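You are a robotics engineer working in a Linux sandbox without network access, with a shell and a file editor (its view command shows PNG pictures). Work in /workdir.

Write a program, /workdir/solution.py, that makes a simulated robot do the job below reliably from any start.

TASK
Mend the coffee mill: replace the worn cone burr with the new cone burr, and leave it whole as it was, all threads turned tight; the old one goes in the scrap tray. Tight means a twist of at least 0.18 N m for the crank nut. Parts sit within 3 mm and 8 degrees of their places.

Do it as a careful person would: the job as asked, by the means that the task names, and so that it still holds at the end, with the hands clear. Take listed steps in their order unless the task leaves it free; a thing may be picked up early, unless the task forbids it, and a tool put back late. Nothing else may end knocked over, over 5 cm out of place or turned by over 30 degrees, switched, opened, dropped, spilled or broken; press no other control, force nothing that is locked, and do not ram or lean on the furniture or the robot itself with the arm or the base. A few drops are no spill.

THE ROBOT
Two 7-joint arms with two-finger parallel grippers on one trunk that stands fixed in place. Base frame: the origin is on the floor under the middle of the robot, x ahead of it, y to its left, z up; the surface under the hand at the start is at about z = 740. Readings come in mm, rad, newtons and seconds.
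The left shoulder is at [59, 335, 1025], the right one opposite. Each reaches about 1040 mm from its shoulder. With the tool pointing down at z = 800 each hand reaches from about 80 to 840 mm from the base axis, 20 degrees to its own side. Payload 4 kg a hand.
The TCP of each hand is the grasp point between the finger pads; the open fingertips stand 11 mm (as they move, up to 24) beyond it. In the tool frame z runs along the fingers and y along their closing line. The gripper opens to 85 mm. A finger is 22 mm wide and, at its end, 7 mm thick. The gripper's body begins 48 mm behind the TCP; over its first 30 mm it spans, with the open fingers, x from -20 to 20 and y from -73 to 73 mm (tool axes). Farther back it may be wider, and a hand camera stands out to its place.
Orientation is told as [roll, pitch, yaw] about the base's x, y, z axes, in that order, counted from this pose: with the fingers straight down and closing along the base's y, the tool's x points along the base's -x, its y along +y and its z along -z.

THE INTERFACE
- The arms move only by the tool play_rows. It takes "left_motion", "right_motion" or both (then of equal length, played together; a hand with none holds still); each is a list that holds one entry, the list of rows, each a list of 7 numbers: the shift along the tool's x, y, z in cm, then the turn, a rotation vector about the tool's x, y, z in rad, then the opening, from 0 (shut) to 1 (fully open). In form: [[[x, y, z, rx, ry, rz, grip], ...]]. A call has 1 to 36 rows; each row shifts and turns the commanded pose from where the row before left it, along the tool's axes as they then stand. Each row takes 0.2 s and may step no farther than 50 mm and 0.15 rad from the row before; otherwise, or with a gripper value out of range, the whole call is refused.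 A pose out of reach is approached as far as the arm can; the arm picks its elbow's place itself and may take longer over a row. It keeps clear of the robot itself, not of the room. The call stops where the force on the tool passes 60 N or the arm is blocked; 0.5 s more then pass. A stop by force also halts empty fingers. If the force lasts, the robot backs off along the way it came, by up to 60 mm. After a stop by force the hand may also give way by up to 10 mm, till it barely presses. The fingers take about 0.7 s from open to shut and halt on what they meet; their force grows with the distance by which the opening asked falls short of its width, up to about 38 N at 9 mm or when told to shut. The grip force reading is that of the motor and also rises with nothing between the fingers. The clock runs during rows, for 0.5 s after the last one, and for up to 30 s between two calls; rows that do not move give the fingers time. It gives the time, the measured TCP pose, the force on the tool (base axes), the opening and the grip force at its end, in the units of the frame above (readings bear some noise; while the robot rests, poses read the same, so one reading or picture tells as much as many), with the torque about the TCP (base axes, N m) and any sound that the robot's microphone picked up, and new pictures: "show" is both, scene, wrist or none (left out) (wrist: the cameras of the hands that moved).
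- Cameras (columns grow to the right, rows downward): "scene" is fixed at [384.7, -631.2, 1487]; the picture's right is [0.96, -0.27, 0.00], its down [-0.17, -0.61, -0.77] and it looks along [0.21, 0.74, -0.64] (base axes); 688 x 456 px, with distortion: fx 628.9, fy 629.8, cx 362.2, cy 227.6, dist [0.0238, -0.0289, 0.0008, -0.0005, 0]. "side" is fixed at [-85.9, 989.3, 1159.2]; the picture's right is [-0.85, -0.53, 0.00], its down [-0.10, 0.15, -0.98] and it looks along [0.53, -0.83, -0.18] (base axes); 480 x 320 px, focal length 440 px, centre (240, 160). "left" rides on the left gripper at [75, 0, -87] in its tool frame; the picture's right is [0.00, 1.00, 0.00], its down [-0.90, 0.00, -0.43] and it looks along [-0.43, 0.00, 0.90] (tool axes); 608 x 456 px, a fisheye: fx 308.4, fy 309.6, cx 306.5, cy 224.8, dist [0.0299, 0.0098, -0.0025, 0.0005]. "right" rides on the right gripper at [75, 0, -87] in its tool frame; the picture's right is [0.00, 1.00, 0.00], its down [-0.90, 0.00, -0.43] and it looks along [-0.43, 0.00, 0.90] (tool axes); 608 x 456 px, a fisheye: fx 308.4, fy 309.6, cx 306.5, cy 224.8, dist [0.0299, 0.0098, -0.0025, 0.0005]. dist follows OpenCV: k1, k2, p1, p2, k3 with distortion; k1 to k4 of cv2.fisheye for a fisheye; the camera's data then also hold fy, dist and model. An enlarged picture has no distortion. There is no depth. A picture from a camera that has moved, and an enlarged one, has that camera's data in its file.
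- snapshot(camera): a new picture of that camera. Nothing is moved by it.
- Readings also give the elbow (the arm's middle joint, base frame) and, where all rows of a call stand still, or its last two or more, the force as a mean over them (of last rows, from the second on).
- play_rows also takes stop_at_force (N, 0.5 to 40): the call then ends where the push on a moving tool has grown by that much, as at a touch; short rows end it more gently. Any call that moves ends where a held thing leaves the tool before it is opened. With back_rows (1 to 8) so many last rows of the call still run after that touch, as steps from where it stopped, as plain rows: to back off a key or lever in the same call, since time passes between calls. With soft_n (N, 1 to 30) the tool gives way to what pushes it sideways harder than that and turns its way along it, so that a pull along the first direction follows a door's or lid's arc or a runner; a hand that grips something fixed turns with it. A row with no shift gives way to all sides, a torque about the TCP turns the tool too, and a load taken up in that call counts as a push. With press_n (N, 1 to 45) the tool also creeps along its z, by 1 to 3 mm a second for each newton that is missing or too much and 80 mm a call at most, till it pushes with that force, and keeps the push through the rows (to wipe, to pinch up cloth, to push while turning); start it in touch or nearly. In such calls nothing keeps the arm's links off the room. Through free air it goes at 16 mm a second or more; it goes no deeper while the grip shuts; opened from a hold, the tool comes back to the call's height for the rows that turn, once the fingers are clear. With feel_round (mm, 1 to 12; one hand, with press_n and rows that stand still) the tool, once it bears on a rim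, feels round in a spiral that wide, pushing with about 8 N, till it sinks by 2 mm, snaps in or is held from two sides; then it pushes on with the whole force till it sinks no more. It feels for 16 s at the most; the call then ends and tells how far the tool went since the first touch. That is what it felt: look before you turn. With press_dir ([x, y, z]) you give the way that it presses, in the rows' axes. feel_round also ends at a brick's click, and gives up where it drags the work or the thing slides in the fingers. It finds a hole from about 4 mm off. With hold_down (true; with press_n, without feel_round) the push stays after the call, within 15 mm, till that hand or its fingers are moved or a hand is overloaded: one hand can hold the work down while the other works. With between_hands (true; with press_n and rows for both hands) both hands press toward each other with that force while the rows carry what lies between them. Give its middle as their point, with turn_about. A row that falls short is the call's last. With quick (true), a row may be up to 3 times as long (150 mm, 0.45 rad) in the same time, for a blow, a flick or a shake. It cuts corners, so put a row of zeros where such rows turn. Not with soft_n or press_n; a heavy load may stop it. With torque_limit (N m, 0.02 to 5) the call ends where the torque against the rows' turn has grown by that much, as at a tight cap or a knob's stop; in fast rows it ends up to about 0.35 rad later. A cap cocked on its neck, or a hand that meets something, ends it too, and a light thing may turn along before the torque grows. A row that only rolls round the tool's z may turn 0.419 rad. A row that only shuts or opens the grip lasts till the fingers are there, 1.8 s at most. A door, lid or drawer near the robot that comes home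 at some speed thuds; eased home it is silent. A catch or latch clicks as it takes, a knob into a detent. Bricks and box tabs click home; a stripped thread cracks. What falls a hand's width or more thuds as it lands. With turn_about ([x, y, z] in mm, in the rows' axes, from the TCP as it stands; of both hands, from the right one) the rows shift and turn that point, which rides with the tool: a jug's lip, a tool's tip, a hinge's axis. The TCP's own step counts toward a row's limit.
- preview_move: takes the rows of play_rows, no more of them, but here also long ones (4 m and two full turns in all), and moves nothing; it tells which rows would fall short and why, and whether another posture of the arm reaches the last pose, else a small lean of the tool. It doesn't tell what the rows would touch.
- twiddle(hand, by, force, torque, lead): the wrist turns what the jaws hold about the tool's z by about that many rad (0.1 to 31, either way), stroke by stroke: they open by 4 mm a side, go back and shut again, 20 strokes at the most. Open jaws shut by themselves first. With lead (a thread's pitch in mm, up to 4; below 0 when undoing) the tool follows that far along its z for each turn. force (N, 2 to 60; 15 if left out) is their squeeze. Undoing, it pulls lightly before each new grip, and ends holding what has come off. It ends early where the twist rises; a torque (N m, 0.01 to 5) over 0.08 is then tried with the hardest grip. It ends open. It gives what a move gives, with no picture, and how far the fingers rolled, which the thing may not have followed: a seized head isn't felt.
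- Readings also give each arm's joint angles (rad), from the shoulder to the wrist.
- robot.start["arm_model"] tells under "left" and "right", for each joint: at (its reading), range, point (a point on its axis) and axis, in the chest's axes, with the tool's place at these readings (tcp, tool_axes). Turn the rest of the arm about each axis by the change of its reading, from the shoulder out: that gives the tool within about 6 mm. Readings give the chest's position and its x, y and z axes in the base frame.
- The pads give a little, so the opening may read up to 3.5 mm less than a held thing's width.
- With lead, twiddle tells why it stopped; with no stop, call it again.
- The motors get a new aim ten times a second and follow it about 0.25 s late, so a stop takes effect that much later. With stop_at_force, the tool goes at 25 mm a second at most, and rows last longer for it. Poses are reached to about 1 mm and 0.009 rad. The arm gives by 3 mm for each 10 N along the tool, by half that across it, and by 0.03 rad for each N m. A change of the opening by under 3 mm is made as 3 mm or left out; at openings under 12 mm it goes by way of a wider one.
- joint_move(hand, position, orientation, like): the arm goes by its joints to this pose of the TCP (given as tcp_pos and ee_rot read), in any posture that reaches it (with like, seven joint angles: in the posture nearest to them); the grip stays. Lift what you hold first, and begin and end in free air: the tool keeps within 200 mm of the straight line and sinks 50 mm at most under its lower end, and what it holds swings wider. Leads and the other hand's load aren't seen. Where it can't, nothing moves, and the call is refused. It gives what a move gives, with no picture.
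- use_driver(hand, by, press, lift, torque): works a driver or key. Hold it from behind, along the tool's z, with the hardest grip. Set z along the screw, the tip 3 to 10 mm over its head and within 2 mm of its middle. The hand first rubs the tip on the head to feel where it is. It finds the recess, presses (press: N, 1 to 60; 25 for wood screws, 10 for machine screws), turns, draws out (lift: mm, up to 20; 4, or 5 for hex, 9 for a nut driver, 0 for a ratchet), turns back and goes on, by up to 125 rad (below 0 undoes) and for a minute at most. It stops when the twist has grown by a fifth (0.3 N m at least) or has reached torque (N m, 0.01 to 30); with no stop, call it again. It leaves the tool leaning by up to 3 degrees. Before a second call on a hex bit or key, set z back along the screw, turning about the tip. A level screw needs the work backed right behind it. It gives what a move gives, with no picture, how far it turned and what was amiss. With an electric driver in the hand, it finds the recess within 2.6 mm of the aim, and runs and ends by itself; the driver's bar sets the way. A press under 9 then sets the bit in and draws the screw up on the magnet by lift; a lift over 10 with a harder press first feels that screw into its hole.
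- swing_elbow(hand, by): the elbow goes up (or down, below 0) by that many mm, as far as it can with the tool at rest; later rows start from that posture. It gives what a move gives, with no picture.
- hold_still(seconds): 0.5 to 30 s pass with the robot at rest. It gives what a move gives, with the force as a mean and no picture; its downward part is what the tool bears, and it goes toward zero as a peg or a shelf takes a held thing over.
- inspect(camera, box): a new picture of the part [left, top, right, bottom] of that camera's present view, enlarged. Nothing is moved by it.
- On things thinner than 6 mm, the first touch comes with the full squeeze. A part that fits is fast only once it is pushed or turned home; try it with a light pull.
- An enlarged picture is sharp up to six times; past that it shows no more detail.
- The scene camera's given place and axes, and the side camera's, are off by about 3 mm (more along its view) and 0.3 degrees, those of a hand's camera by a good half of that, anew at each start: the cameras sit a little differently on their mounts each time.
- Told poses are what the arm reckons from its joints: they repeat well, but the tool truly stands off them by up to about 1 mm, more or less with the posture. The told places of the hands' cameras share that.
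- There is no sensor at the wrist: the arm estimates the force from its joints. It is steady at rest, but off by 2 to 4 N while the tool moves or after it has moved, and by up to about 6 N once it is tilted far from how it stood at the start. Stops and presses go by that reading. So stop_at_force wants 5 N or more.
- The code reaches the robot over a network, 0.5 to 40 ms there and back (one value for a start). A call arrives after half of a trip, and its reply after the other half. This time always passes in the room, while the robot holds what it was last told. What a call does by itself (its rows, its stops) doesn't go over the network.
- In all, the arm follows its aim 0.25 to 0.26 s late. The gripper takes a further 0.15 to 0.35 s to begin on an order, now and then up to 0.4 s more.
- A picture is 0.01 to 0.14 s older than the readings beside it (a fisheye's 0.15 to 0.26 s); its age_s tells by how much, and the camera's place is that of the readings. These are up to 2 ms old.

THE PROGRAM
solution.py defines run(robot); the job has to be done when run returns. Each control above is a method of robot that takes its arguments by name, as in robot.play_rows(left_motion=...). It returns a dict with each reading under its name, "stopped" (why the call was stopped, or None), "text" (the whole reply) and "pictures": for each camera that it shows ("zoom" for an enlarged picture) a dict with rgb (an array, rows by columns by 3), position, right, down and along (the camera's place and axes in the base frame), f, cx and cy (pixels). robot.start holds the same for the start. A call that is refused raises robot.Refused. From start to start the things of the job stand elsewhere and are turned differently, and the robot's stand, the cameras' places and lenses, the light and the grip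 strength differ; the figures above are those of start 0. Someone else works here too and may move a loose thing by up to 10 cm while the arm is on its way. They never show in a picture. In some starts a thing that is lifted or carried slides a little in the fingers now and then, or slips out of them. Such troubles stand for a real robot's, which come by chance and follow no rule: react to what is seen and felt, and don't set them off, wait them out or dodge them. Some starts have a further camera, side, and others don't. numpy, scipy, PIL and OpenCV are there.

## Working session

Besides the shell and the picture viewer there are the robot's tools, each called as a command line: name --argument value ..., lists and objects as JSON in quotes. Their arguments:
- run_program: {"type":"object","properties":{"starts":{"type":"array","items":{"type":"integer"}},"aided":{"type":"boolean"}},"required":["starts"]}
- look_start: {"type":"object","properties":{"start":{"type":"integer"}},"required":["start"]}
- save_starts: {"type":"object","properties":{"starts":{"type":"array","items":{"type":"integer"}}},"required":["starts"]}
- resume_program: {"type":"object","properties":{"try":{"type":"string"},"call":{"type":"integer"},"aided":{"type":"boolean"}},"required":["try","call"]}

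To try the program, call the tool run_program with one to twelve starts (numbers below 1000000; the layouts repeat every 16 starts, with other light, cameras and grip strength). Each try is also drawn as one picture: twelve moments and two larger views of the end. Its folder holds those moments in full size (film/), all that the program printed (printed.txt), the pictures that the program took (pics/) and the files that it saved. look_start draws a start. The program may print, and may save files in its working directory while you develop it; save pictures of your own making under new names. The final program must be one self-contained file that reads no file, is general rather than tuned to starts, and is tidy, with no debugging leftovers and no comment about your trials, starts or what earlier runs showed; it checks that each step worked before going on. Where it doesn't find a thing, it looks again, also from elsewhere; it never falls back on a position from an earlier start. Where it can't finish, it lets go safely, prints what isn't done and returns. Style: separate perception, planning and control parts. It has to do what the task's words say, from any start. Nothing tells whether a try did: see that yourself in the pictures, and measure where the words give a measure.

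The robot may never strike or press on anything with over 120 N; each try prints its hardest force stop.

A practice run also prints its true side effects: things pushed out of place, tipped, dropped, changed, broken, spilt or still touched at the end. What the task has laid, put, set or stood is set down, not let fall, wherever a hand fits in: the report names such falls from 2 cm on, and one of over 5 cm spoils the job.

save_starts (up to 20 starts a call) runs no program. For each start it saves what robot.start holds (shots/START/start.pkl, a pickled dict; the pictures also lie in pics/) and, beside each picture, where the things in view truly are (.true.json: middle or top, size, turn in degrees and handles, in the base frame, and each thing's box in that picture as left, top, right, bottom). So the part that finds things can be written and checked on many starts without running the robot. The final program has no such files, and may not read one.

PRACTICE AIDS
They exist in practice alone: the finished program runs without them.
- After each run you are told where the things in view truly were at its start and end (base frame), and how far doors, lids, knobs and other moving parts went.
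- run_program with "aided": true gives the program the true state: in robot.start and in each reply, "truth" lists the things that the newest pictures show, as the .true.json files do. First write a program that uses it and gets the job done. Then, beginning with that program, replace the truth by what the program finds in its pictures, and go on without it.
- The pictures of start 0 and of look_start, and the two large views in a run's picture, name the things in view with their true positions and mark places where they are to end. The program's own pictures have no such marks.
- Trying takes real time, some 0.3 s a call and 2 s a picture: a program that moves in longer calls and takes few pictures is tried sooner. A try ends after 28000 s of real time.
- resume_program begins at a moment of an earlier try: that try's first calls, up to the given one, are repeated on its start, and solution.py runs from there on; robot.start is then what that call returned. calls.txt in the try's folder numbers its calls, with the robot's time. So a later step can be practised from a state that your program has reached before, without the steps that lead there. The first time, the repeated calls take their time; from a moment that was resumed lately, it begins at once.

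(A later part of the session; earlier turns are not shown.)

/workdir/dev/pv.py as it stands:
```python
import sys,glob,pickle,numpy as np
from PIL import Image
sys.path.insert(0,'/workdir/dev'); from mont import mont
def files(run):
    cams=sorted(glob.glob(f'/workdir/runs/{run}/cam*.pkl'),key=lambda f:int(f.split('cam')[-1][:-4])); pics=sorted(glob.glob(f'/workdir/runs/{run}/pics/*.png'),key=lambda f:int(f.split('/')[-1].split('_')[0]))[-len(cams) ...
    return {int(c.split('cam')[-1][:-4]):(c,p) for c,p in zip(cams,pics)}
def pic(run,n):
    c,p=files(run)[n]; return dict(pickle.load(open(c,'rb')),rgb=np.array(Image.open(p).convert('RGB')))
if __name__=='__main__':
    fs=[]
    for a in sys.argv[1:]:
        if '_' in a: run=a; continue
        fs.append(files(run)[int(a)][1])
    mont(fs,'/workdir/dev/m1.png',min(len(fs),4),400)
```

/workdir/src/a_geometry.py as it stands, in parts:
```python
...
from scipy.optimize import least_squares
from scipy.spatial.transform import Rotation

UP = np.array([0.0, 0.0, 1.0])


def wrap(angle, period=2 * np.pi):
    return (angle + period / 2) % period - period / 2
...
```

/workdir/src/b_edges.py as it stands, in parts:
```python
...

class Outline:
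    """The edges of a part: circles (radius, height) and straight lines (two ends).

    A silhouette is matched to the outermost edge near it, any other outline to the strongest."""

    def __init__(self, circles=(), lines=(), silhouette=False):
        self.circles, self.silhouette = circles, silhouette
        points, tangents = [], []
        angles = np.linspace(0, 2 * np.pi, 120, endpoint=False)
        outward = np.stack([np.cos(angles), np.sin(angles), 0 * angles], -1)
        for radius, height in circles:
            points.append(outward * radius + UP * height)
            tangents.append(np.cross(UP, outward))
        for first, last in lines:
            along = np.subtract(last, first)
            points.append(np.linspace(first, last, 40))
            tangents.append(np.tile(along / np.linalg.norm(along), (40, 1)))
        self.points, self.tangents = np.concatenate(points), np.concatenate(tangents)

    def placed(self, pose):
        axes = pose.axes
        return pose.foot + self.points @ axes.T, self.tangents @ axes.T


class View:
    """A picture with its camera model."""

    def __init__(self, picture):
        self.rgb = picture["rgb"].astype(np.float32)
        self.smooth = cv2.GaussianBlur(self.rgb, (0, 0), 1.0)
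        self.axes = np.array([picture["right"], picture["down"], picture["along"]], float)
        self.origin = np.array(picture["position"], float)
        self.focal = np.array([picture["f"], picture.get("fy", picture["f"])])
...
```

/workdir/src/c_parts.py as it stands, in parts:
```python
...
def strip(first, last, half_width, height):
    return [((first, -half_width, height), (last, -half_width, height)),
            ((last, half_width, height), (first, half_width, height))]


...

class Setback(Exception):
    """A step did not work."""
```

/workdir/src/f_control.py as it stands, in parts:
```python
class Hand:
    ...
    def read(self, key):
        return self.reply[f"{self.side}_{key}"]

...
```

```bash
cd /workdir; sed -n 1,330p src/g_job.py
```

```text
class Scout:
    """Finds things with the camera of the working hand and keeps what is known of them."""

    VANTAGES = [(0.0, 0.0), (0.0, LEAN), (-130.0, 0.33), (130.0, 0.33)]

    def __init__(self, robot):
        self.hands = [Hand(robot, side) for side in ("left", "right")]
        self.eyes = {}
        self.hand = self.first_hand = self.mill = self.tray = self.spare = self.bench = None
        self.level = BENCH
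        self.fitted = [WORN, RING, HOPPER, CRANK, NUT]
        self.loose, self.laid_axes, self.turns, self.first_views = {}, {}, {}, []

    @property
    def eye(self):
        return self.eyes[self.hand]

    def use_hand(self, hand):
        """Makes this the working hand and takes the other one out of its way."""
        if hand is self.hand:
            return
        idle = next(other for other in self.hands if other is not hand)
        if idle is self.hand:
            self.go_high(0.0, 0.0)
        idle.move(np.array([420.0, 520.0 * np.sign(idle.shoulder[1]), 1120.0]))
        self.hand = hand
        hand.unfold()
        if hand not in self.eyes:
            self.eyes[hand] = Eye(hand)
            for sideways in (0.0, -120.0, 120.0):
                self.go_high(sideways, LEAN)
                if self.eye.calibrate():
                    break

    def nearest_hand(self, point):
        return min(self.hands, key=lambda hand: level_distance(hand.shoulder, point))

    def rise(self):
        """Takes the hand up, clear of everything on the bench."""
        hand = self.hand
        if hand.aim[2] < self.level + TRAVEL_HEIGHT - 10:
            place = at_height(hand.aim, self.level + TRAVEL_HEIGHT)
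            for _ in range(10):
                if np.linalg.norm(place - WRIST * hand.axes[:, 2] - hand.shoulder) > ARM_SPAN[1] - 5:
                    place -= direction(hand.outward(place)) * 5
            hand.move(place)

    def go_high(self, sideways, lean):
        self.rise()
        self.hand.unfold()
        place = np.array([480.0, sideways, self.level + 320])
        self.hand.move(place, Attitude(0.0, lean), None if self.hand.load else 85.0)

    def approach(self, tcp, attitude, opening):
        """Brings the empty hand to a pose from above."""
        hand = self.hand
        if level_distance(hand.aim, tcp) > 30 or np.abs(np.subtract(attitude, hand.attitude)).max() > 0.3:
            self.rise()
            hand.move(at_height(tcp, max(tcp[2], self.level + TRAVEL_HEIGHT)), attitude, opening)
        hand.move(tcp, attitude, opening)

    def hover(self, point, height, heading, lean=LEAN, opening=85.0):
        """Brings the fingertips of the empty hand to this height over point."""
        attitude = Attitude(heading, lean)
        tip = attitude.axes @ lowest_corner(20.0, attitude.axes)
        self.approach(at_height(point, self.level + height) - tip, attitude, opening)

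    def vantages(self, first=0):
        """Pictures of the bench from one place after another."""
        for sideways, lean in self.VANTAGES[first:]:
            self.go_high(sideways, lean)
            yield self.eye.overview()

    def seat_of(self, part):
        return Pose(self.mill.foot + UP * part.seat, self.mill.yaw + self.turns.get(part, 0.0))

    def known_parts(self):
        """The convex pieces of all parts whose places are known."""
        places = {part: self.seat_of(part) for part in self.fitted} | self.loose
        return [piece for part, pose in places.items() for piece in part.pieces(pose)]

    def mill_pieces(self):
        return [self.mill.place(piece) for piece in MILL_SOLID]

    def is_over_tray(self, point):
        inside = (point - self.tray.foot) @ self.tray.axes
        return abs(inside[0]) < 40 and abs(inside[1]) < 32

    def map_bench(self, wanted=()):
        """Maps all that stands on the bench but the wanted pieces."""
        obstacles = self.known_parts() + self.mill_pieces() + [self.tray.place(piece) for piece in TRAY_SOLID]
        self.bench = BenchMap(next(self.vantages()), self.level, obstacles, list(wanted))

    def mill_outline(self):
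        return MILL_WITH_HOPPER if HOPPER in self.fitted else MILL_BARE

    def see_mill(self, foot):
        """Measures the mill from straight above foot; gives the picture, or None if the mill is not there."""
        if self.mill is None or level_distance(foot, self.hand.shoulder) > 850:
            self.use_hand(self.nearest_hand(foot))
        self.hover(foot, 205, self.hand.outward(foot))
        view = self.eye.close_up(at_height(foot, self.level + 100), 105)
        pose = measure_mill(view, self.mill_outline(), foot, 35)
        if pose is None:
            return None
        if self.mill is None:
            self.level = pose.foot[2]
        else:
            pose.yaw = self.mill.yaw + wrap(pose.yaw - self.mill.yaw, np.pi / 2)
        self.mill = Pose(at_height(pose.foot, self.level), pose.yaw)
        return view

    def spot_mill(self):
        """Likely places of the mill, the likeliest first."""
        for view in self.vantages(1):
            for pose in search_level(view, self.mill_outline(), np.array([600.0, 0.0, self.level]), 240, 2.0,
                                     np.radians(np.arange(0, 90, 3)), count=3):
                if pose.quality > 0.4 and level_distance(self.nearest_hand(pose.foot).shoulder, pose.foot) < 800:
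                    yield pose.foot

    def find_mill(self):
        """Measures the mill where it was or else wherever it is now; gives the picture from above."""
        for foot in itertools.chain([self.mill.foot] if self.mill else [], self.spot_mill()):
            view = self.see_mill(foot)
            if view and level_distance(foot, self.mill.foot) > 8:
                view = self.see_mill(self.mill.foot)
            if view:
                return view
        raise Setback("the mill was not found")

    def see_shaft(self):
        foot = measure_shaft(self.eye.close_up(self.mill.foot + UP * SHAFT_TOP, 22), self.mill.foot)
        if foot is None:
            raise Setback("the shaft is not where it was")
        self.mill.foot = foot

    def find_tray(self):
        for view in self.vantages():
            pose = find_tray(view, np.array([500.0, 0.0, self.level]), 280)
            if pose:
                self.tray = pose
                return
        raise Setback("the scrap tray was not found")

    def find_spare(self):
        """Looks over the whole bench for the new burr."""
        for view in self.vantages():
            for guess in search_level(view, NEW.outline, np.array([500.0, -80.0, self.level]), 400, 1.0, count=5):
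                pose = self.eye.locate(NEW, guess, 8, check_colour=True)
                if pose:
                    self.spare = self.loose[NEW] = pose
                    return
        raise Setback(f"the {NEW.name} was not found")

    def is_on_shaft(self, part):
        """Whether a part that got lost has fallen back into its place."""
        if any(other.seat >= part.seat for other in self.fitted):
            return False
        self.find_mill()
        return self.eye.locate(part, self.seat_of(part), 2, any_turn=True, check_colour=part is NUT) is not None

    def sight_on_mill(self, part):
        """The likeliest poses of a part on the mill's plate and on the rim of the topmost part."""
        self.find_mill()
        spots, top = list(self.mill.place(box((-36, 36), (-36, 36), [PLATE_TOP]))), self.fitted[-1:]
        if top == [RING] and part in (HOPPER, NUT) or top == [HOPPER] and part is CRANK:
            spots.append(self.mill.foot + UP * (top[0].seat + max(top[0].outline.circles)[1]))
        for spot in spots:
            others = [piece for piece in self.known_parts() + self.mill_pieces() if piece[:, 2].max() > spot[2] + 2]
            pose = self.eye.recognise(part, spot, 40, others)
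            pose.quality -= 0.1
            yield pose

    def sight_on_bench(self, part):
        """The likeliest poses of a part wherever the bench has changed, seen from one place after another."""
        others = self.known_parts()
        whole_mill = self.mill_pieces() + [piece for top in (HOPPER, CRANK) for piece in top.pieces(self.seat_of(top))]
        for before, view in zip(self.first_views, self.vantages()):
            changes = Changes(before, view, self.level, NEW.pieces(self.spare), others + whole_mill)
            poses = [self.eye.recognise(part, spot + UP * TRAY_FLOOR * self.is_over_tray(spot), part.radius + 12, others)
                     for spot in changes.spots(part.radius)]
            note("cover", part.name, [changes.cover(part.pieces(pose)) for pose in poses])
            yield [pose for pose in poses if changes.cover(part.pieces(pose)) > part.contrast]

    def look_closer(self, part, pose):
        """Recognises a part on the bench again, from straight above."""
        self.use_hand(self.nearest_hand(pose.spot) if abs(pose.spot[1]) > 200 else self.hand)
        self.approach(*look_down(self.hand.shoulder, self.eye.lens.origin, at_height(pose.spot, self.level + 335)), 85.0)
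        return self.eye.recognise(part, pose.spot, 14, self.known_parts(), likely_axis=self.laid_axes.get(part, 0 * UP))

    def find_stray(self, part):
        """Looks for a part that may lie anyhow on the mill or the bench; gives its resting pose, or None."""
        self.use_hand(self.first_hand)
        on_mill, on_bench = list(self.sight_on_mill(part)), []
        for poses in self.sight_on_bench(part):
            on_bench = sorted(on_bench + poses, key=quality_of, reverse=True)
            if any(pose.quality > 0.58 for pose in on_mill + on_bench):
                break
        closer = [self.look_closer(part, pose) for pose in on_bench[:1] if pose.quality > 0.4]
        best = max(on_mill + closer, key=quality_of)
        return best if best.quality > 0.47 else None

    def survey(self):
        self.use_hand(self.hands[0])
        view = self.find_mill()
        for part in (CRANK, HOPPER):
            self.turns[part] = measure_turn(view, part, self.seat_of(part)).yaw - self.mill.yaw
        self.first_hand, self.first_views = self.hand, list(self.vantages())
        self.find_tray()
        self.find_spare()


class Fitter(Scout):
    """Takes, carries, sets down and fits the parts."""

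    PITCH = 1.25
    CRANK_SAG = 0.157
    TIGHT = 0.3

    def __init__(self, robot):
        super().__init__(robot)
        self.hold = self.presumed = None
        self.crank_lead = np.radians(4.0)
        self.attempts = collections.Counter()
        self.chance = np.random.default_rng(0)

    def held_pose(self):
        hand, hold = self.hand, self.hold
        heading = Attitude.of(hand.axes, hand.attitude.heading).heading
        return Pose(hand.tcp + hand.axes @ hold.offset, heading + hold.twist)

    def cheapest(self, part, options, cost):
        """The option of least cost; the oftener the part has been tried, the more the choice is varied."""
        return min(options, key=lambda option: cost(option) + self.chance.uniform(0, 80 * self.attempts[part]))

    def close_on(self, hold, pose, slack=2.0):
        """Lowers the open hand round the part and shuts it."""
        hand, name = self.hand, hold.part.name
        tcp, attitude = hold.tool(pose)
        hand.move(at_height(tcp, hand.aim[2]), attitude, hold.width + 16)
        if not any(hand.feel(tcp, 8.0) for _ in range(3)) and hand.tcp[2] - tcp[2] > slack:
            raise Setback(f"something is in the way of the {name}")
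        miss = (hand.axes.T @ (tcp - hand.tcp)) * (1, 0, 1)
        hand.grip(0.0)
        width = hand.read("opening") + 0.6
        note("grip", name, hand.read("opening"), hand.read("gripper_force"), hand.tcp - tcp)
        if abs(width - hold.width) > slack:
            hand.grip(hold.width + 16)
            raise Setback(f"the {name} is not between the fingers")
        hand.load, self.hold = width, replace(hold, offset=hold.offset + miss)
        self.laid_axes.pop(hold.part, None)

    def carry(self, foot, yaw=None):
        """Takes the held part, upright, to foot."""
        yaw = self.hand.attitude.heading + self.hold.twist if yaw is None else yaw
        self.hand.move(*self.hold.tool(Pose(foot, yaw)))

    def lift_to(self, height, force=12.0):
        """Draws the held part straight up, stopping if it sticks."""
        hand = self.hand
        target = hand.aim + UP * max(self.level + height - self.held_pose().foot[2], 0.0)
        if not any(hand.feel(target, force) for _ in range(3)):
            raise Setback(f"the {self.hold.part.name} did not come off")

    def check_hold(self):
        """Measures how the part sits in the hand now."""
        hand, hold = self.hand, self.hold
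        part, expected = hold.part, self.held_pose()
        fixed_axis = {NUT: 0, CRANK: 1}.get(part)
        pose = self.eye.locate(part, expected, 8, any_height=part is not NUT)
        if pose is None:
            raise Setback(f"the {part.name} has shifted in the fingers")
        offset = hand.axes.T @ (pose.foot - hand.tcp)
        if fixed_axis is not None:
            ray = offset + hand.axes.T @ UP * part.face - self.eye.lens.origin
            offset += ray * (hold.offset - offset)[fixed_axis] / ray[fixed_axis]
        note("hold", part.name, turn(-UP * hand.attitude.heading) @ hand.axes @ (offset - hold.offset), np.degrees(pose.yaw - expected.yaw))
        hold.offset = offset
        hold.twist += wrap(pose.yaw - expected.yaw)

    def lower_to(self, pose, beyond=7.0):
        """Lowers the held part until it bears on something; tells how far over pose it ended."""
        hand, gap = self.hand, np.inf
        tcp, _ = self.hold.tool(pose)
        for _ in range(8):
            hand.feel(tcp - UP * beyond, 7.0, 3.5)
            before, gap = gap, hand.tcp[2] - tcp[2]
            note("lowered", self.hold.part.name, gap, hand.read("wrist_force"))
            if gap < 2.5 or before - gap < 1.5:
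                break
        return gap

    def release(self):
        width, self.hold = self.hold.width, None
        self.hand.grip(width + 16)

    def set_down(self, pose):
        """Sets the held part on the bench or in the tray; it counts as loose once it is seen to stand there."""
        hand, part = self.hand, self.hold.part
        tcp, attitude = self.hold.tool(pose)
        hand.move(at_height(tcp, hand.aim[2]), attitude)
        hand.move(tcp + UP * 45)
        if self.lower_to(pose, 15) > 12:
            raise Setback(f"something is in the way under the {part.name}")
        self.release()
        hand.move(hand.aim + UP * 45)
        if part is CRANK:
            hand.move(hand.aim - direction(attitude.heading) * 30)
        if pose.rest_tilt == 0 and (seen := self.eye.locate(part, pose, 8, any_turn=part is HOPPER)):
            self.loose[part] = seen
        else:
            self.laid_axes[part] = pose.axes[:, 2]

    def park(self, start, tilt=0.0, next_holds=()):
        self.set_down(self.bench.parking(self.hand.shoulder, [self.hold, *next_holds], start, tilt))

    def awkwardness(self, hold, pose):
        return self.bench.awkwardness(self.hand.shoulder, hold, pose)

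    def mill_hold(self, hand, part):
        """How this hand holds the part at the mill."""
        seat, heading = self.seat_of(part), hand.outward(self.mill.foot)
        if part is CRANK:
            heading += wrap(seat.yaw + np.pi / 2 - heading, np.pi)
        return Hold.planned(part, seat, heading)

    def hand_for(self, part):
        """The hand whose arm has to stretch less to hold the part at the mill."""
        def span(hand):
```

```bash
cd /workdir; sed -n '331,$p' src/g_job.py
```

```text
            tcp, attitude = self.mill_hold(hand, part).tool(self.seat_of(part))
            return np.linalg.norm(tcp - WRIST * attitude.axes[:, 2] - hand.shoulder) - 3 * (hand is self.first_hand)

        return min(self.hands, key=span)

    def fitting_yaw(self, hold, extra_turn=0.0):
        """The yaw with which the held part goes onto the shaft."""
        yaw = self.hand.outward(self.mill.foot) + hold.twist
        if hold.part.period:
            yaw += wrap(self.seat_of(hold.part).yaw + extra_turn - yaw, hold.part.period)
        return yaw

    def bench_hold(self, part, pose):
        """The best hold on a standing part with which it can be fitted."""
        def cost(hold):
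            askew = self.fitting_yaw(hold) - hold.twist - self.hand.outward(self.mill.foot)
            return self.awkwardness(hold, pose) + 60 * askew ** 2

        outward = self.hand.outward(pose.foot)
        if part is CRANK:
            headings = [outward + wrap(pose.yaw - self.mill_hold(self.hand, part).twist - outward)]
        else:
            headings = outward + np.arange(-1.5, 1.51, 0.1)
        return self.cheapest(part, [Hold.planned(part, pose, heading) for heading in headings], cost)

    def pick_from_bench(self, part):
        self.use_hand(self.hand_for(part))
        pose = self.loose.pop(part)
        self.map_bench(part.pieces(pose))
        hold = self.bench_hold(part, pose)
        note("pick", part.name, pose.yaw - hold.twist, self.awkwardness(hold, pose))
        if self.awkwardness(hold, pose) > 4 * AWKWARD:
            raise Setback(f"the {part.name} cannot be taken where it stands")
        heading = pose.yaw - hold.twist
        self.hover(pose.foot - direction(heading) * 30 * (part is CRANK), 75, heading, part.lean, hold.width + 30)
        seen = self.eye.locate(part, pose, 12, check_colour=True)
        if seen is None:
            raise Setback(f"the {part.name} is not where it was")
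        seen.yaw = pose.yaw + wrap(seen.yaw - pose.yaw)
        self.close_on(Hold.planned(part, seen, seen.yaw - hold.twist), seen)

    def shift(self, part, pose):
        """Sets a stray part on a free place: nearer to upright if a hand can do that from here, else handier."""
        tilt, crank_twist = pose.rest_tilt, self.mill_hold(self.hand_for(CRANK), CRANK).twist

        def helps(hold):
            if tilt:
                return can_right(hold, tilt)
            return hold.lean == part.lean and (part is not CRANK or np.cos(hold.twist - crank_twist) > 0)

        def cost(hand, hold, meant):
            return self.bench.awkwardness(hand.shoulder, hold, meant) + AWKWARD * ((hand is not self.hand) + (not helps(hold)))

        ways = [(hand, *way) for hand in self.hands for way in ways_to_take(part, pose, hand.outward(pose.spot))]
        hand, hold, pose = self.cheapest(part, ways, lambda way: cost(*way))
        tcp, attitude = hold.tool(pose)
        note("shift", part.name, hand.side, tcp, list(attitude), helps(hold), self.bench.awkwardness(hand.shoulder, hold, pose))
        self.use_hand(hand)
        self.approach(at_height(tcp, self.level + TRAVEL_HEIGHT), attitude, hold.width + 16)
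        self.close_on(hold, pose, slack=7.0)
        self.lift_to(self.held_pose().foot[2] - self.level + 40)
        self.rise()
        if helps(hold):
            self.park(self.mill.foot, righted(tilt))
        else:
            helpful = [other for _, other, _ in ways if helps(other)]
            self.park(pose.spot, tilt, [max(helpful, key=lambda other: np.cos(other.twist - hold.twist))])

    def close_on_fitted(self, hold, pose):
        """Grips the topmost part on the shaft; one that was only presumed there counts as lost if that fails."""
        try:
            self.close_on(hold, pose)
        except Setback:
            if hold.part is self.presumed:
                self.fitted.remove(hold.part)
            raise
        finally:
            self.presumed = None

    def pick_from_mill(self, part):
        view = self.find_mill()
        hold = self.mill_hold(self.hand, part)
        self.hover(self.mill.foot, 195, self.seat_of(part).yaw - hold.twist, opening=hold.width + 16)
        self.see_shaft()
        pose = self.seat_of(part)
        if part is CRANK:
            pose.yaw += wrap(measure_turn(view, part, pose).yaw - pose.yaw)
            pose = Pose(pose.foot + UP * 1.4, pose.yaw, np.cross(UP, direction(pose.yaw)) * self.CRANK_SAG)
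        self.close_on_fitted(Hold.planned(part, pose, pose.yaw - hold.twist), pose)
        self.fitted.remove(part)
        if part is CRANK:
            self.carry(self.held_pose().foot)
        self.lift_to(SHAFT_TOP + 10)
        self.check_hold()

    def over_shaft(self, height):
        """The upright tool's TCP over the shaft, as near to height as the arm reaches."""
        foot = self.mill.foot
        return at_height(foot, min(self.level + height, upright_ceiling(self.hand.shoulder, foot)))

    def unscrew_nut(self):
        self.find_mill()
        hand, hold = self.hand, self.mill_hold(self.hand, NUT)
        _, attitude = hold.tool(self.seat_of(NUT))
        hand.move(self.over_shaft(240) - direction(attitude.heading) * 30 + UP * 30, attitude, hold.width + 16)
        hand.move(self.over_shaft(210))
        view = self.eye.close_up(self.mill.foot + UP * 126, 60)
        rim = search_level(view, HOPPER_RIM, self.mill.foot, 8, 0.4)[0]
        rim = fit_outline(view, HOPPER_RIM, rim, "xy", (1.2, 0.8, 0.4))
        note("rim", rim.foot, rim.quality)
        if rim.quality < 0.2:
            raise Setback("the mill is not where it was")
        self.mill.foot = rim.foot
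        self.close_on_fitted(hold, self.seat_of(NUT))
        hold, self.hold, seated = self.hold, None, hand.tcp
        for turns in range(1, 16):
            if "come off" in hand.twiddle(by=-2 * np.pi, force=30, lead=-self.PITCH)[1]:
                break
            place = seated + UP * min(turns * self.PITCH, 8.0)
            hand.move(place, attitude, hold.width + 12)
            hand.grip(0.0)
            if hand.feel(place + UP * 6, 7.0, 1.5):
                break
            hand.move(place)
        else:
            raise Setback("the nut did not come off")
        hand.load, self.hold = hold.width, hold
        self.fitted.remove(NUT)
        hand.move(at_height(hand.aim, max(self.over_shaft(205)[2], hand.aim[2])), Attitude(hand.attitude.heading, 0.0))
        self.rise()
        self.check_hold()

    def centre_on(self, pose):
        """Comes down to pose, again if need be, until the held part is exactly there."""
        for _ in range(6):
            self.carry(pose.foot + UP * 3, pose.yaw)
            self.carry(pose.foot, pose.yaw)
            note("centre", self.hold.part.name, at_height(self.held_pose().foot - pose.foot, 0.0))
            if level_distance(self.held_pose().foot, pose.foot) < 0.45:
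                return

    def bring_over_shaft(self):
        """Carries the held part beside the shaft's tip, measures both, and centres it just over the tip."""
        hold, part = self.hold, self.hold.part
        extra_turn = self.crank_lead if part is CRANK else 0.0
        yaw = self.fitting_yaw(hold, extra_turn)
        back = direction(yaw - hold.twist) * (28 if part is CRANK else 1.4 * part.radius + 12)
        high = self.level + SHAFT_TOP + (24 if part in (CRANK, NUT) else 12)
        self.carry(at_height(self.held_pose().foot, high))
        self.carry(at_height(self.mill.foot - back, high), yaw)
        self.see_shaft()
        self.check_hold()
        scatter = at_height(self.chance.normal(0, 0.25 * min(self.attempts[part], 3), 2), 0.0)
        pose = Pose(self.mill.foot + scatter + UP * (SHAFT_TOP + 3), self.fitting_yaw(hold, extra_turn))
        self.centre_on(pose)
        return pose

    def work_down(self, seat):
        """Lowers the held part to seat, feeling round where it catches on a rim; tells how far over it ended."""
        gap = self.lower_to(seat)
        for _ in range(2):
            if gap > 2.0:
                self.hand.feel_round()
                gap = self.lower_to(Pose(at_height(self.held_pose().foot, seat.foot[2]), seat.yaw))
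        return gap

    def slide_on(self, part):
        """Lowers a part from the bench down the shaft to its seat."""
        self.pick_from_bench(part)
        seat = self.bring_over_shaft()
        seat.foot[2] = self.level + part.seat
        if part is CRANK:
            self.lower_to(seat, 0.5)
            self.check_hold()
            gap = self.held_pose().foot[2] - seat.foot[2]
        else:
            gap = self.work_down(seat)
        if abs(gap) > 2.5:
            raise Setback(f"the {part.name} did not go down to its seat")
        self.release()
        self.fitted.append(part)
        self.hand.feel(at_height(self.hand.aim, self.level + 215))

    def screw_on_nut(self):
        """Screws the nut from the bench onto the shaft; tells whether it ran all the way down and is tight."""
        self.pick_from_bench(NUT)
        hand, mouth = self.hand, self.bring_over_shaft()
        mouth.foot[2] = self.level + SHAFT_TOP - 3
        if abs(self.work_down(mouth)) > 2.5:
            raise Setback("the nut did not find the shaft")
        attitude, start, width, self.hold = hand.attitude, hand.tcp, self.hold.width, None
        rolled, stops = 0.0, 0
        while rolled < 70 and stops < 2:
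            angle, reason = hand.twiddle(by=2 * np.pi, force=15, lead=self.PITCH, torque=self.TIGHT)
            if hand.opening < width + 4:
                raise Setback("the nut fell off the shaft")
            rolled += max(angle, 0.5)
            stops = stops * (angle < 0.5) + 1 if "torque asked for" in reason else 0
            hand.move(start - UP * min(rolled / (2 * np.pi) * self.PITCH, 7.0), attitude, width + 12)
        self.fitted.append(NUT)
        hand.move(at_height(hand.aim, self.over_shaft(205)[2]))
        return stops == 2 and rolled > 30


class Job(Fitter):
    """The order of the work, and what to do when a step goes wrong."""

    STACK = [NEW, RING, HOPPER, CRANK, NUT]
    MOST_STEPS, MOST_ATTEMPTS = 60, 10

    def __init__(self, robot):
        super().__init__(robot)
        self.misfits = {WORN}
        self.missing = set()

    @property
    def scrapped(self):
        return WORN in self.loose and self.is_over_tray(self.loose[WORN].place(WORN.middle))

    def take_off(self, part):
        self.use_hand(self.hand_for(part))
        if part is WORN:
            self.find_tray()
        self.map_bench()
        if part is NUT:
            self.unscrew_nut()
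        else:
            self.pick_from_mill(part)
        self.missing.clear()
        if part is WORN:
            self.put_in_tray()
        else:
            self.park(self.mill.foot)

    def put_in_tray(self):
        spot = self.tray.foot + UP * TRAY_FLOOR
        yaws = self.hand.outward(spot) + self.hold.twist + np.arange(-1.5, 1.51, 0.1)
        poses = [Resting(WORN, spot, yaw, 0.0) for yaw in yaws]
        self.set_down(min(poses, key=lambda pose: self.awkwardness(self.hold, pose)))
        self.find_tray()

    def scrap(self, part):
        self.find_tray()
        self.pick_from_bench(part)
        self.rise()
        self.put_in_tray()

    def put_on(self, part):
        self.misfits.add(part)
        if part is not NUT:
            self.slide_on(part)
        elif not self.screw_on_nut():
            raise Setback("the nut did not get tight at the foot of its thread")
        self.misfits.discard(part)
        self.missing.clear()
        view = self.find_mill()
        if part in (HOPPER, NUT):
            self.check_turn(view, CRANK if part is NUT else part)

    def check_turn(self, view, part):
        """Marks a fitted part to be put on again if it is turned too far from how it was."""
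        seat = self.seat_of(part)
        error = wrap(measure_turn(view, part, seat).yaw - seat.yaw, part.period)
        note("seated", part.name, np.degrees(error))
        if abs(error) > np.radians(7.0) and self.attempts[part] < 3:
            self.misfits.add(part)
            self.attempts[part] += 1
            self.crank_lead -= np.clip(error, -0.1, 0.1) * (part is CRANK)

    def presume_fitted(self, part):
        """Counts a part that fell onto the shaft as one that has to come off again."""
        self.presumed = part
        self.fitted.append(part)
        self.misfits.add(part)

    def retrieve(self, part):
        """Finds a part whose place is not known and, if need be, stands it up or moves it to where it can be taken."""
        pose = self.find_stray(part)
        if (pose is None or level_distance(pose.spot, self.mill.foot) < 10) and self.is_on_shaft(part):
            self.presume_fitted(part)
            return
        if pose is None:
            self.missing.add(part)
            return
        if part is WORN and self.is_over_tray(pose.spot):
            self.loose[part] = pose
            return
        standing = pose.rest_tilt == 0 and pose.spot[2] < self.level + 10 and self.eye.locate(part, pose, 8, any_turn=True)
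        self.use_hand(self.hand_for(part))
        self.map_bench(part.pieces(pose))
        if standing and self.awkwardness(self.bench_hold(part, standing), standing) < AWKWARD:
            self.loose[part] = standing
        else:
            self.shift(part, pose)

    def put_aside(self):
        """Gets rid of the held part: on a free place if that works, else on whatever is under it."""
        hand, hold = self.hand, self.hold
        tilt = np.sin(hold.twist) * round(hold.lean - hand.attitude.lean, 1)
        for again in range(3):
            try:
                self.lift_to(SHAFT_TOP + 10)
                if again:
                    self.map_bench()
                return self.park(self.mill.foot, tilt)
            except Setback:
                if not hand.load:
                    return
        hand.feel(at_height(hand.aim, self.level))

    def recover(self):
        """Leaves the hand empty, open and up, whatever it was doing."""
        hand = self.hand
        if hand.load:
            self.put_aside()
        if self.hold and level_distance(self.held_pose().foot, self.mill.foot) < 8:
            self.presume_fitted(self.hold.part)
        hand.grip(max(hand.opening, self.hold.width + 16 if self.hold else 42.0))
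        self.hold = None
        if hand.aim[2] < self.level + 200:
            hand.feel(at_height(hand.aim, self.level + 200), 12.0)
        hand.unfold()
        self.rise()

    def next_step(self):
        """The step that is due, and its part; None when no more can be done."""
        for part in (WORN, *self.STACK):
            if part not in (*self.fitted, *self.loose, *self.missing):
                return self.retrieve, part
        needed = self.STACK[len(self.fitted):][:1]
        if self.missing.intersection(needed) and HOPPER in self.fitted and self.attempts[HOPPER] < 3:
            self.misfits.add(HOPPER)
            self.attempts[HOPPER] = 3
        if self.misfits.intersection(self.fitted):
            return self.take_off, self.fitted[-1]
        if WORN in self.loose and not self.scrapped:
            return self.scrap, WORN
        if needed and needed[0] in self.loose:
            return self.put_on, needed[0]
        return None

    def mend(self):
        self.survey()
        for _ in range(self.MOST_STEPS):
            due = self.next_step()
            if due is None:
                break
            step, part = due
            try:
                note("STEP", part.name, step.__name__)
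                step(part)
            except Setback as setback:
                note("setback", part.name, str(setback))
                self.attempts[part] += 1
                if self.attempts[part] > self.MOST_ATTEMPTS:
                    raise
                self.recover()
                self.find_mill()

    def left_undone(self):
        wrong = [f"the {part.name} is not fitted properly" for part in self.STACK
                 if part not in self.fitted or part in self.misfits]
        return wrong + [f"the {WORN.name} is not in the scrap tray"] * (not self.scrapped)


def run(robot):
    job = Job(robot)
    try:
        job.mend()
    except (Setback, robot.Refused) as trouble:
        print("Gave up:", trouble)
    try:
        job.recover()
        job.go_high(0.0, 0.0)
    except (Setback, robot.Refused) as trouble:
        print("Could not withdraw the hand:", trouble)
    undone = job.left_undone()
    print("Not done: " + "; ".join(undone) if undone else "The mill is mended.")
```

```bash
cd /workdir; ls runs | tail -30; d=$(ls -d runs/042*start35*); ls $d | head; tail -25 $d/log.txt | cut -c1-260
```

```text
039_start32
039_start33
040_start28
040_start30
040_start33
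040_start34
040_start35
040_start36
040_start37
040_start38
041_start39
041_start40
041_start41
041_start42
041_start43
041_start44
041_start45
041_start46
041_start47
041_start48
041_start49
041_start50
042_start34
042_start35
042_start36
042_start37
042_start51
042_start52
042_start53
042_start54
calls.txt
cam004.pkl
cam006.pkl
cam009.pkl
cam011.pkl
cam013.pkl
cam015.pkl
cam017.pkl
cam019.pkl
cam021.pkl
158 506s INJECTED DROP [498.80 37.50 967.90] 
158 509s setback worn cone burr a part slipped out of the fingers  <T 674 26 z914 y-47 t0>
162 514s mill [674.22 25.04 739.27] 42.52 0.91 0.90  <T 674 25 z740 y-48 t0>
162 514s STEP worn cone burr retrieve  <T 591 31 z813 y-67 t2>
164 516s mill [674.22 24.93 739.40] 42.48 0.91 0.88  <T 674 25 z740 y-48 t0>
165 516s recognise worn cone burr [671.98 -25.93 814.28] [669.15 -12.33 814.28] 248.66 103.71 0.27 1.22  <T 591 31 z813 y-67 t2>
166 516s recognise worn cone burr [623.36 27.17 814.28] [591.06 30.57 814.28] 0.00 0.00 0.74 1.80  <T 591 31 z813 y-67 t2>
167 516s recognise worn cone burr [725.08 22.70 814.28] [752.28 42.53 814.28] 24.06 103.71 0.30 0.92  <T 591 31 z813 y-67 t2>
168 516s recognise worn cone burr [676.46 75.80 814.28] [705.36 95.63 814.28] 236.63 103.71 0.32 0.92  <T 591 31 z813 y-67 t2>
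171 521s recognise worn cone burr [610.00 -520.00 739.28] [617.37 -543.80 739.28] 0.00 0.00 0.42 1.59  <T 591 31 z813 y-67 t2>
172 521s recognise worn cone burr [68.00 342.00 739.28] [92.93 314.23 739.28] 76.20 103.71 0.10 1.13  <T 591 31 z813 y-67 t2>
173 521s recognise worn cone burr [638.00 -456.00 739.28] [610.23 -442.97 739.28] 24.06 103.71 0.61 1.98  <T 591 31 z813 y-67 t2>
174 521s recognise worn cone burr [624.00 -396.00 739.28] [605.87 -409.03 739.28] 172.46 103.71 0.41 1.84  <T 591 31 z813 y-67 t2>
174 521s cover worn cone burr [0.00 0.04 0.00 0.00]  <T 591 31 z813 y-67 t2>
176 524s shift worn cone burr left [585.09 31.60 868.02] [-0.17 0.66 -0.00] True 14.94  <T 591 31 z813 y-67 t2>
181 536s grip worn cone burr 15.60 33.50 [-1.49 -0.00 -0.32]  <T 591 31 z813 y-67 t2>
183 540s parking worn cone burr [554.00 -40.00 739.28] -0.60 0.00 145.47  <T 591 31 z813 y-67 t2>
186 544s INJECTED DROP [549.70 -36.90 785.90] 
186 550s setback worn cone burr a part slipped out of the fingers  <T 591 31 z813 y-67 t2>
188 558s blocked [549.70 -36.90 939.28] [-0.40 0.60 -5.38]  [1.40 1.10 -0.70] 
189 560s blocked [549.46 -36.54 974.28] [-0.16 0.74 -5.48]  [0.90 1.30 1.00] 
190 561s blocked [549.46 -36.54 974.28] [0.14 -0.36 -5.88]  [1.00 1.80 1.30] 
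192 565s blocked [480.00 0.00 1059.28] [0.80 -0.40 -4.88]  [1.80 1.70 -0.30] 
193 567s blocked [480.00 0.00 1059.28] [0.80 -0.40 -4.98]  [1.80 1.60 -0.40] 
193 567s end 
```

```bash
cd /workdir; cat dev/x6.py; cat dev/ev.py; cat dev/ed.py; grep -h blocked runs/04[0-2]*/log.txt | cut -c1-200 | head -60
```

```text
_note0=note; _RNG=[None]; _DROPS=[0]
def note(*a):
    _note0(*a)
    if a[0]=='grip':
        _ST['drop']=None
        if _RNG[0].random()<0.25 and _DROPS[0]<3: _ST['drop']=float(_RNG[0].uniform(20,450))
    if a[0]=='lowered': _ST['drop']=None
    if a[0]=='INJECTED DROP': _DROPS[0]+=1
_run1=run
def run(robot):
    _RNG[0]=np.random.default_rng(int(robot.start['pictures']['scene']['rgb'].sum()))
    _run1(robot)
import sys,glob,re
for run in sorted(glob.glob(f'/workdir/runs/{sys.argv[1]}_start*'),key=lambda r:int(r.split('start')[-1])):
    L=open(run+'/log.txt').read().split('\n'); print('==',run.split('/')[-1],L[-2][:14],open(run+'/printed.txt').read().strip().split('\n')[-1][:100])
    n=0
    for l in L:
        w=l.split()
        if len(w)<3: continue
        k=w[2]; show=k in('INJECTED','setback','text','short','blocked','shift') or 'retrieve' in l
        if k=='seated' and abs(float(w[4]))>4.5: show=True
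        if k=='hold':
            v=[float(x) for x in re.search(r'\[(.*?)\]',l).group(1).split()]; a=float(l.split(']')[1].split()[0])
            show=max(map(abs,v))>2.5 or abs(a)>3
        if show:
            n+=1
            if n<int(sys.argv[2]) if len(sys.argv)>2 else 14: print('  ',re.sub(r'(\d\d)\.\d+',r'\1',l).replace(' burr','').replace(' hand out of reach, approached as far as the arm can','').replace('; the commanded pose is now the measured one','')[:150])
def sub(f,a,b):
    import glob
    f=glob.glob(f'/workdir/src/{f}_*.py')[0]
    s=open(f).read(); assert s.count(a)==1,(f,a,s.count(a)); open(f,'w').write(s.replace(a,b))
def cut(f,a,b,new=''):
    """replace from the start of a up to (not including) b"""
    import glob
    f=glob.glob(f'/workdir/src/{f}_*.py')[0]
    s=open(f).read(); assert s.count(a)==1,(f,a,s.count(a)); i=s.index(a); j=s.index(b,i+1) if b else len(s); open(f,'w').write(s[:i]+new+s[j:])
8 24s blocked [420.00 520.00 1120.00] [2.60 0.00 1.50]  [-1.10 0.50 -0.60] 
365 863s blocked [590.90 -3.20 938.85] [1.50 2.40 1.05]  [2.30 2.90 -2.50] 
492 1111s blocked [589.40 -6.00 938.85] [1.90 2.30 1.75]  [1.30 1.60 -2.40] 
98 408s blocked [383.78 -101.94 767.85] [-0.38 -1.96 -2.35]  [2.40 0.60 1.20] 
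469 1085s blocked [287.44 12.30 776.95] [-2.24 -2.80 0.95]  [2.50 1.60 0.60] 
259 711s blocked [680.27 -62.93 920.39] [1.13 -2.67 2.81]  [-0.30 -4.50 3.70] 
179 541s blocked [652.84 -7.18 853.08] [0.26 -0.42 6.82]  [-3.70 -1.00 7.00] 
260 690s blocked [662.21 -91.05 919.42] [1.09 -2.25 3.48]  [-0.80 -5.00 3.70] 
261 691s blocked [662.21 -91.05 919.42] [1.09 -2.25 3.28]  [-0.80 -6.70 3.90] 
264 693s blocked [662.86 -92.40 937.29] [-1.36 3.30 0.51]  [-0.50 -0.20 -1.40] 
188 558s blocked [549.70 -36.90 939.28] [-0.40 0.60 -5.38]  [1.40 1.10 -0.70] 
189 560s blocked [549.46 -36.54 974.28] [-0.16 0.74 -5.48]  [0.90 1.30 1.00] 
190 561s blocked [549.46 -36.54 974.28] [0.14 -0.36 -5.88]  [1.00 1.80 1.30] 
192 565s blocked [480.00 0.00 1059.28] [0.80 -0.40 -4.88]  [1.80 1.70 -0.30] 
193 567s blocked [480.00 0.00 1059.28] [0.80 -0.40 -4.98]  [1.80 1.60 -0.40] 
```

```bash
cd /workdir; awk 'length>120 && !/note\(/ {print FILENAME": "FNR": "length}' src/*.py; python3 -m pyflakes --version; python3 -m pycodestyle --version; python3 --version; cat dev/lib.py | head -30; grep -c "" runs/041_start39/calls.txt; cat runs/041_start39/printed.txt | tail -20
```

```text
src/c_parts.py: 87: 124
src/g_job.py: 181: 121
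src/g_job.py: 189: 121
src/g_job.py: 382: 127
src/g_job.py: 618: 123
Python 3.13.15
import glob,sys,os
sys.path.insert(0,'/workdir/dev')
exec(''.join(open(f).read() for f in sorted(glob.glob('/workdir/src/[a-g]_*.py'))))
from pv import pic,files
from PIL import Image
def note(*a): pass
NAMES={NUT:'crank nut',CRANK:'mill crank',HOPPER:'mill hopper',RING:'ring burr',WORN:'worn cone burr',NEW:'cone burr'}
def load(run,n):
    p=pic(run,n); v=View(p); side='left' if '_left' in str(files(run)) else 'right'
    cal=[l for l in open(f'/workdir/runs/{run}/log.txt') if 'calibrate' in l and int(l.split()[0])<=n][-1]
    r=p['read']; side=min(('left','right'),key=lambda s:np.linalg.norm(np.array(r[s+'_tcp_pos'])-v.origin))
    ax=Rotation.from_euler('xyz',r[side+'_ee_rot']).as_matrix()@np.diag([-1.,1,-1])
    v.origin=v.origin-ax@np.array(cal.split('[')[1].split(']')[0].split(),float)
    return v,{t['name']:t for t in p['truth'] or []}
def overlay(v,part,pose,size=330):
    c=pose.place(part.middle); cell=part.radius*3.2/size; n=size//2
    im=np.uint8(v.plan(c,n,cell)); sk=sketch(v,part,pose,c,n,cell)[...,0]
    e=cv2.Canny(np.uint8(sk*4),50,100)>0; im[e]=(0,255,255); return im
def sheet(ims,cols=4,path='/workdir/dev/m1.png'):
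    h,w=ims[0].shape[:2]; out=np.zeros((h*((len(ims)-1)//cols+1),w*min(cols,len(ims)),3),np.uint8)
    for i,im in enumerate(ims): out[i//cols*h:i//cols*h+h,i%cols*w:i%cols*w+w]=im
    Image.fromarray(out).save(path)
293
The mill is mended.
python3.13: No module named pyflakes
python3.13: No module named pycodestyle
```

```bash
cd /workdir; cp -r src old/src_042; cat > dev/polish1.py <<'EOF'
import os,re
os.chdir('/workdir/src')
b=open('b_edges.py').read(); c=open('c_parts.py').read()
i=b.index('class Outline:'); j=b.index('class View:')
outline=b[i:j]; head=b[:i]; rest=b[j:]
os.remove('b_edges.py'); os.remove('c_parts.py')
def banner(t): return '\n\n# '+'-'*118+'\n# '+t+'\n# '+'-'*118+'\n\n'
open('b_model.py','w').write(banner('Models: the shapes of the mill, its parts, the tray and the finger pads')+outline+c.lstrip('\n'))
open('c_vision.py','w').write(banner('Perception: cameras, and finding outlines in their pictures')+rest)
d=open('d_perception.py').read()
open('d_perception.py','w').write(banner('Perception: finding and measuring the things of the job')+d.lstrip('\n'))
e=open('e_planning.py').read()
open('e_planning.py','w').write(banner('Planning: reach, holds and free places')+e.lstrip('\n'))
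f=open('f_control.py').read()
open('f_control.py','w').write(banner('Control: the arms and their cameras')+f.lstrip('\n'))
g=open('g_job.py').read()
open('g_job.py','w').write(banner('The job: looking, handling and the order of the work')+g.lstrip('\n'))
a=open('a_geometry.py').read()
a='''"""Replaces the worn cone burr of a coffee mill with the new one.

The crank nut, the crank, the hopper and the ring burr come off the shaft and are set down on free places of the
bench. The worn burr goes into the scrap tray, the new one onto the shaft, and the rest goes back as it was.
Every place is measured with the hand cameras just before it is needed. Lengths are in mm, angles in rad and forces
in N, in the robot's base frame unless said otherwise.
"""

'''+a
a=a.replace('''from scipy.spatial.transform import Rotation

UP''','''from scipy.spatial.transform import Rotation


class Setback(Exception):
    """A step did not work."""
'''+banner('Geometry')+'UP')
a=a.rstrip('\n')+'\n\n\n'+head.strip('\n')+'\n'
open('a_geometry.py','w').write(a)
m=open('b_model.py').read()
m=m[:m.index('\n\nclass Setback')]
open('b_model.py','w').write(m)
EOF
python3 dev/polish1.py; cat src/a_geometry.py | tail -30; tail -12 src/b_model.py; head -12 src/c_vision.py
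```

```text
    roll: float = 0.0

    @classmethod
    def of(cls, axes, near_heading):
        heading = near_heading + wrap(azimuth_of(axes[:, 1]) + np.pi / 2 - near_heading)
        return cls(heading, float(np.arctan2(axes[2, 0], -axes[2, 2])), float(-np.arcsin(axes[2, 1])))

    @property
    def axes(self):
        return (turn(UP * self.heading) @ turn([self.roll, 0.0, 0.0]) @ turn([0.0, -self.lean, 0.0])
                @ np.diag([1.0, -1.0, -1.0]))


class Pose:
    """Where a part stands: the middle of its foot, its turn about the vertical, its tilt (a rotation vector)."""

    def __init__(self, foot, yaw=0.0, tilt=(0.0, 0.0, 0.0), quality=0.0):
        self.foot, self.yaw, self.tilt = np.array(foot, float), yaw, np.array(tilt, float)
        self.quality = quality

    @property
    def axes(self):
        return turn(self.tilt) @ turn(UP * self.yaw)

    def place(self, points):
        return self.foot + np.asarray(points, float) @ self.axes.T


def quality_of(pose):
    return pose.quality
              + [box((side * 47, side * 50), (-42, 42), (0, 20)) for side in (1, -1)])
SHAFT = Outline([(3.02, SHAFT_TOP), (3.98, SHAFT_TOP - 1)])
HOPPER_RIM = Outline([(45, 126)], silhouette=True)
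MILL_WITH_HOPPER = Outline([(45, 126)], rectangle(62.1, 62.1, PLATE_TOP), silhouette=True)
MILL_BARE = Outline([(30, PLATE_TOP)], rectangle(62.1, 62.1, PLATE_TOP), silhouette=True)
TRAY = Outline(lines=rectangle(50, 42.5, 20))
OPEN_PADS = Outline(lines=[((x0, side * y0, z0), (x1, side * y1, z1)) for side in (1, -1)
                           for x0, y0, z0, x1, y1, z1 in [(-11, 43.05, -24, -11, 43.05, 5),
                                                          (-7, 42.6, 10.65, 5, 42.6, 10.65),
                                                          (11, 44.6, -24, 11, 44.6, 5),
                                                          (11, 49.8, -24, 11, 49.8, -2),
                                                          (11, 45.3, -26, 11, 49.0, -26)]])


# ----------------------------------------------------------------------------------------------------------------------
# Perception: cameras, and finding outlines in their pictures
# ----------------------------------------------------------------------------------------------------------------------

class View:
    """A picture with its camera model."""

    def __init__(self, picture):
        self.rgb = picture["rgb"].astype(np.float32)
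        self.smooth = cv2.GaussianBlur(self.rgb, (0, 0), 1.0)
```

```bash
cd /workdir; grep -h "setback" runs/0{2,3,4}*/log.txt | sed -E 's/^[0-9]+ [0-9]+s setback //; s/ *<T.*//' | sort | uniq -c | sort -rn | head -40; ls runs/041_start39 | grep -v cam; sed -n 1,400p runs/041_start39/log.txt | grep -E "STEP|tray|setback" | cut -c1-140
```

```text
    117 crank a pose was not reached
     45 ring burr something is in the way of the ring burr
     23 crank the crank is not between the fingers
     18 hopper something is in the way of the hopper
     13 crank something is in the way of the crank
     10 crank a part slipped out of the fingers
      9 ring burr a pose was not reached
      9 new cone burr the new cone burr is not where it was
      9 new cone burr something is in the way of the new cone burr
      9 hopper a part slipped out of the fingers
      9 crank nut a part slipped out of the fingers
      7 worn cone burr a part slipped out of the fingers
      7 ring burr a part slipped out of the fingers
      4 new cone burr the new cone burr is not between the fingers
      4 new cone burr a part slipped out of the fingers
      4 crank the crank did not go down to its seat
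      3 ring burr the ring burr is not between the fingers
      3 ring burr the ring burr did not go down to its seat
      3 new cone burr the new cone burr did not go down to its seat
      2 crank the crank has shifted in the fingers
      2 crank nut the nut fell off the shaft
      2 crank nut a pose was not reached
      1 ring burr the ring burr is not where it was
      1 new cone burr a pose was not reached
      1 hopper the hopper is not where it was
      1 hopper a pose was not reached
      1 crank the crank is not where it was
      1 crank the crank cannot be taken where it stands
      1 crank nut something is in the way under the crank nut
calls.txt
film
film.png
log.txt
pics
printed.txt
solution.py
24 52s tray [518.00 104.00 740.07] 0.97 2.62 
27 54s STEP crank nut take_off  <T 657 -6 z894 y-82 t0>
76 361s STEP crank take_off  <T 663 -49 z871 y-82 t9>
100 397s STEP hopper take_off  <T 657 -6 z826 y-82 t0>
121 433s STEP ring burr take_off  <T 657 -6 z806 y-82 t0>
140 472s STEP worn cone burr take_off  <T 657 -6 z806 y-82 t0>
143 477s tray [518.00 104.00 740.07] 0.96 2.65 
164 514s tray [518.00 104.00 740.07] 0.96 2.47 
164 514s STEP new cone burr put_on  <T 480 -37 z740 y-96 t0>
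183 549s STEP ring burr put_on  <T 626 140 z740 y-100 t0>
205 598s STEP hopper put_on  <T 290 7 z740 y-8 t0>
230 641s STEP crank put_on  <T 364 77 z740 y-44 t0>
255 677s STEP crank nut put_on  <T 445 -101 z740 y-71 t0>
```

```bash
cd /workdir; python3 - <<'EOF'
import glob,re,numpy as np
for run in sorted(glob.glob('runs/0[234]*_start*')):
    try: L=open(run+'/log.txt').read().split('\n')
    except: continue
    out=[]
    for key in('tray','mill'):
        P=[]
        for l in L:
            w=l.split()
            if len(w)>3 and w[2]==key:
                v=np.array(re.search(r'\[(.*?)\]',l).group(1).split(),float); q=l.split(']')[1].split()
                good=(float(q[0])>0.6 and float(q[1])>1.5) if key=='tray' else float(q[1])>0.4 and float(q[2])>0.25
                if good: P.append((w[1],v))
        for (t0,a),(t1,b) in zip(P,P[1:]):
            if np.linalg.norm((a-b)[:2])>8: out.append(f'{key} moved {t0}-{t1} {np.round(b-a)[:2]}')
    for l in L:
        if 'not where it was' in l: out.append(l.split('setback')[0]+l.split('setback')[1][:16])
    if out: print(run[5:],out)
EOF
```

```text
033_start12 ['174 568s  new cone burr t']
033_start13 ['165 517s  new cone burr t']
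037_start17 ['173 544s  new cone burr t']
037_start20 ['172 546s  new cone burr t']
037_start7 ['169 521s  new cone burr t']
038_start22 ['195 593s  ring burr the r']
038_start25 ['218 637s  hopper the hopp']
039_start30 ['189 607s  new cone burr t']
039_start31 ['269 694s  crank the crank']
039_start33 ['259 658s  new cone burr t']
040_start34 ['193 593s  new cone burr t']
041_start50 ['175 553s  new cone burr t']
```

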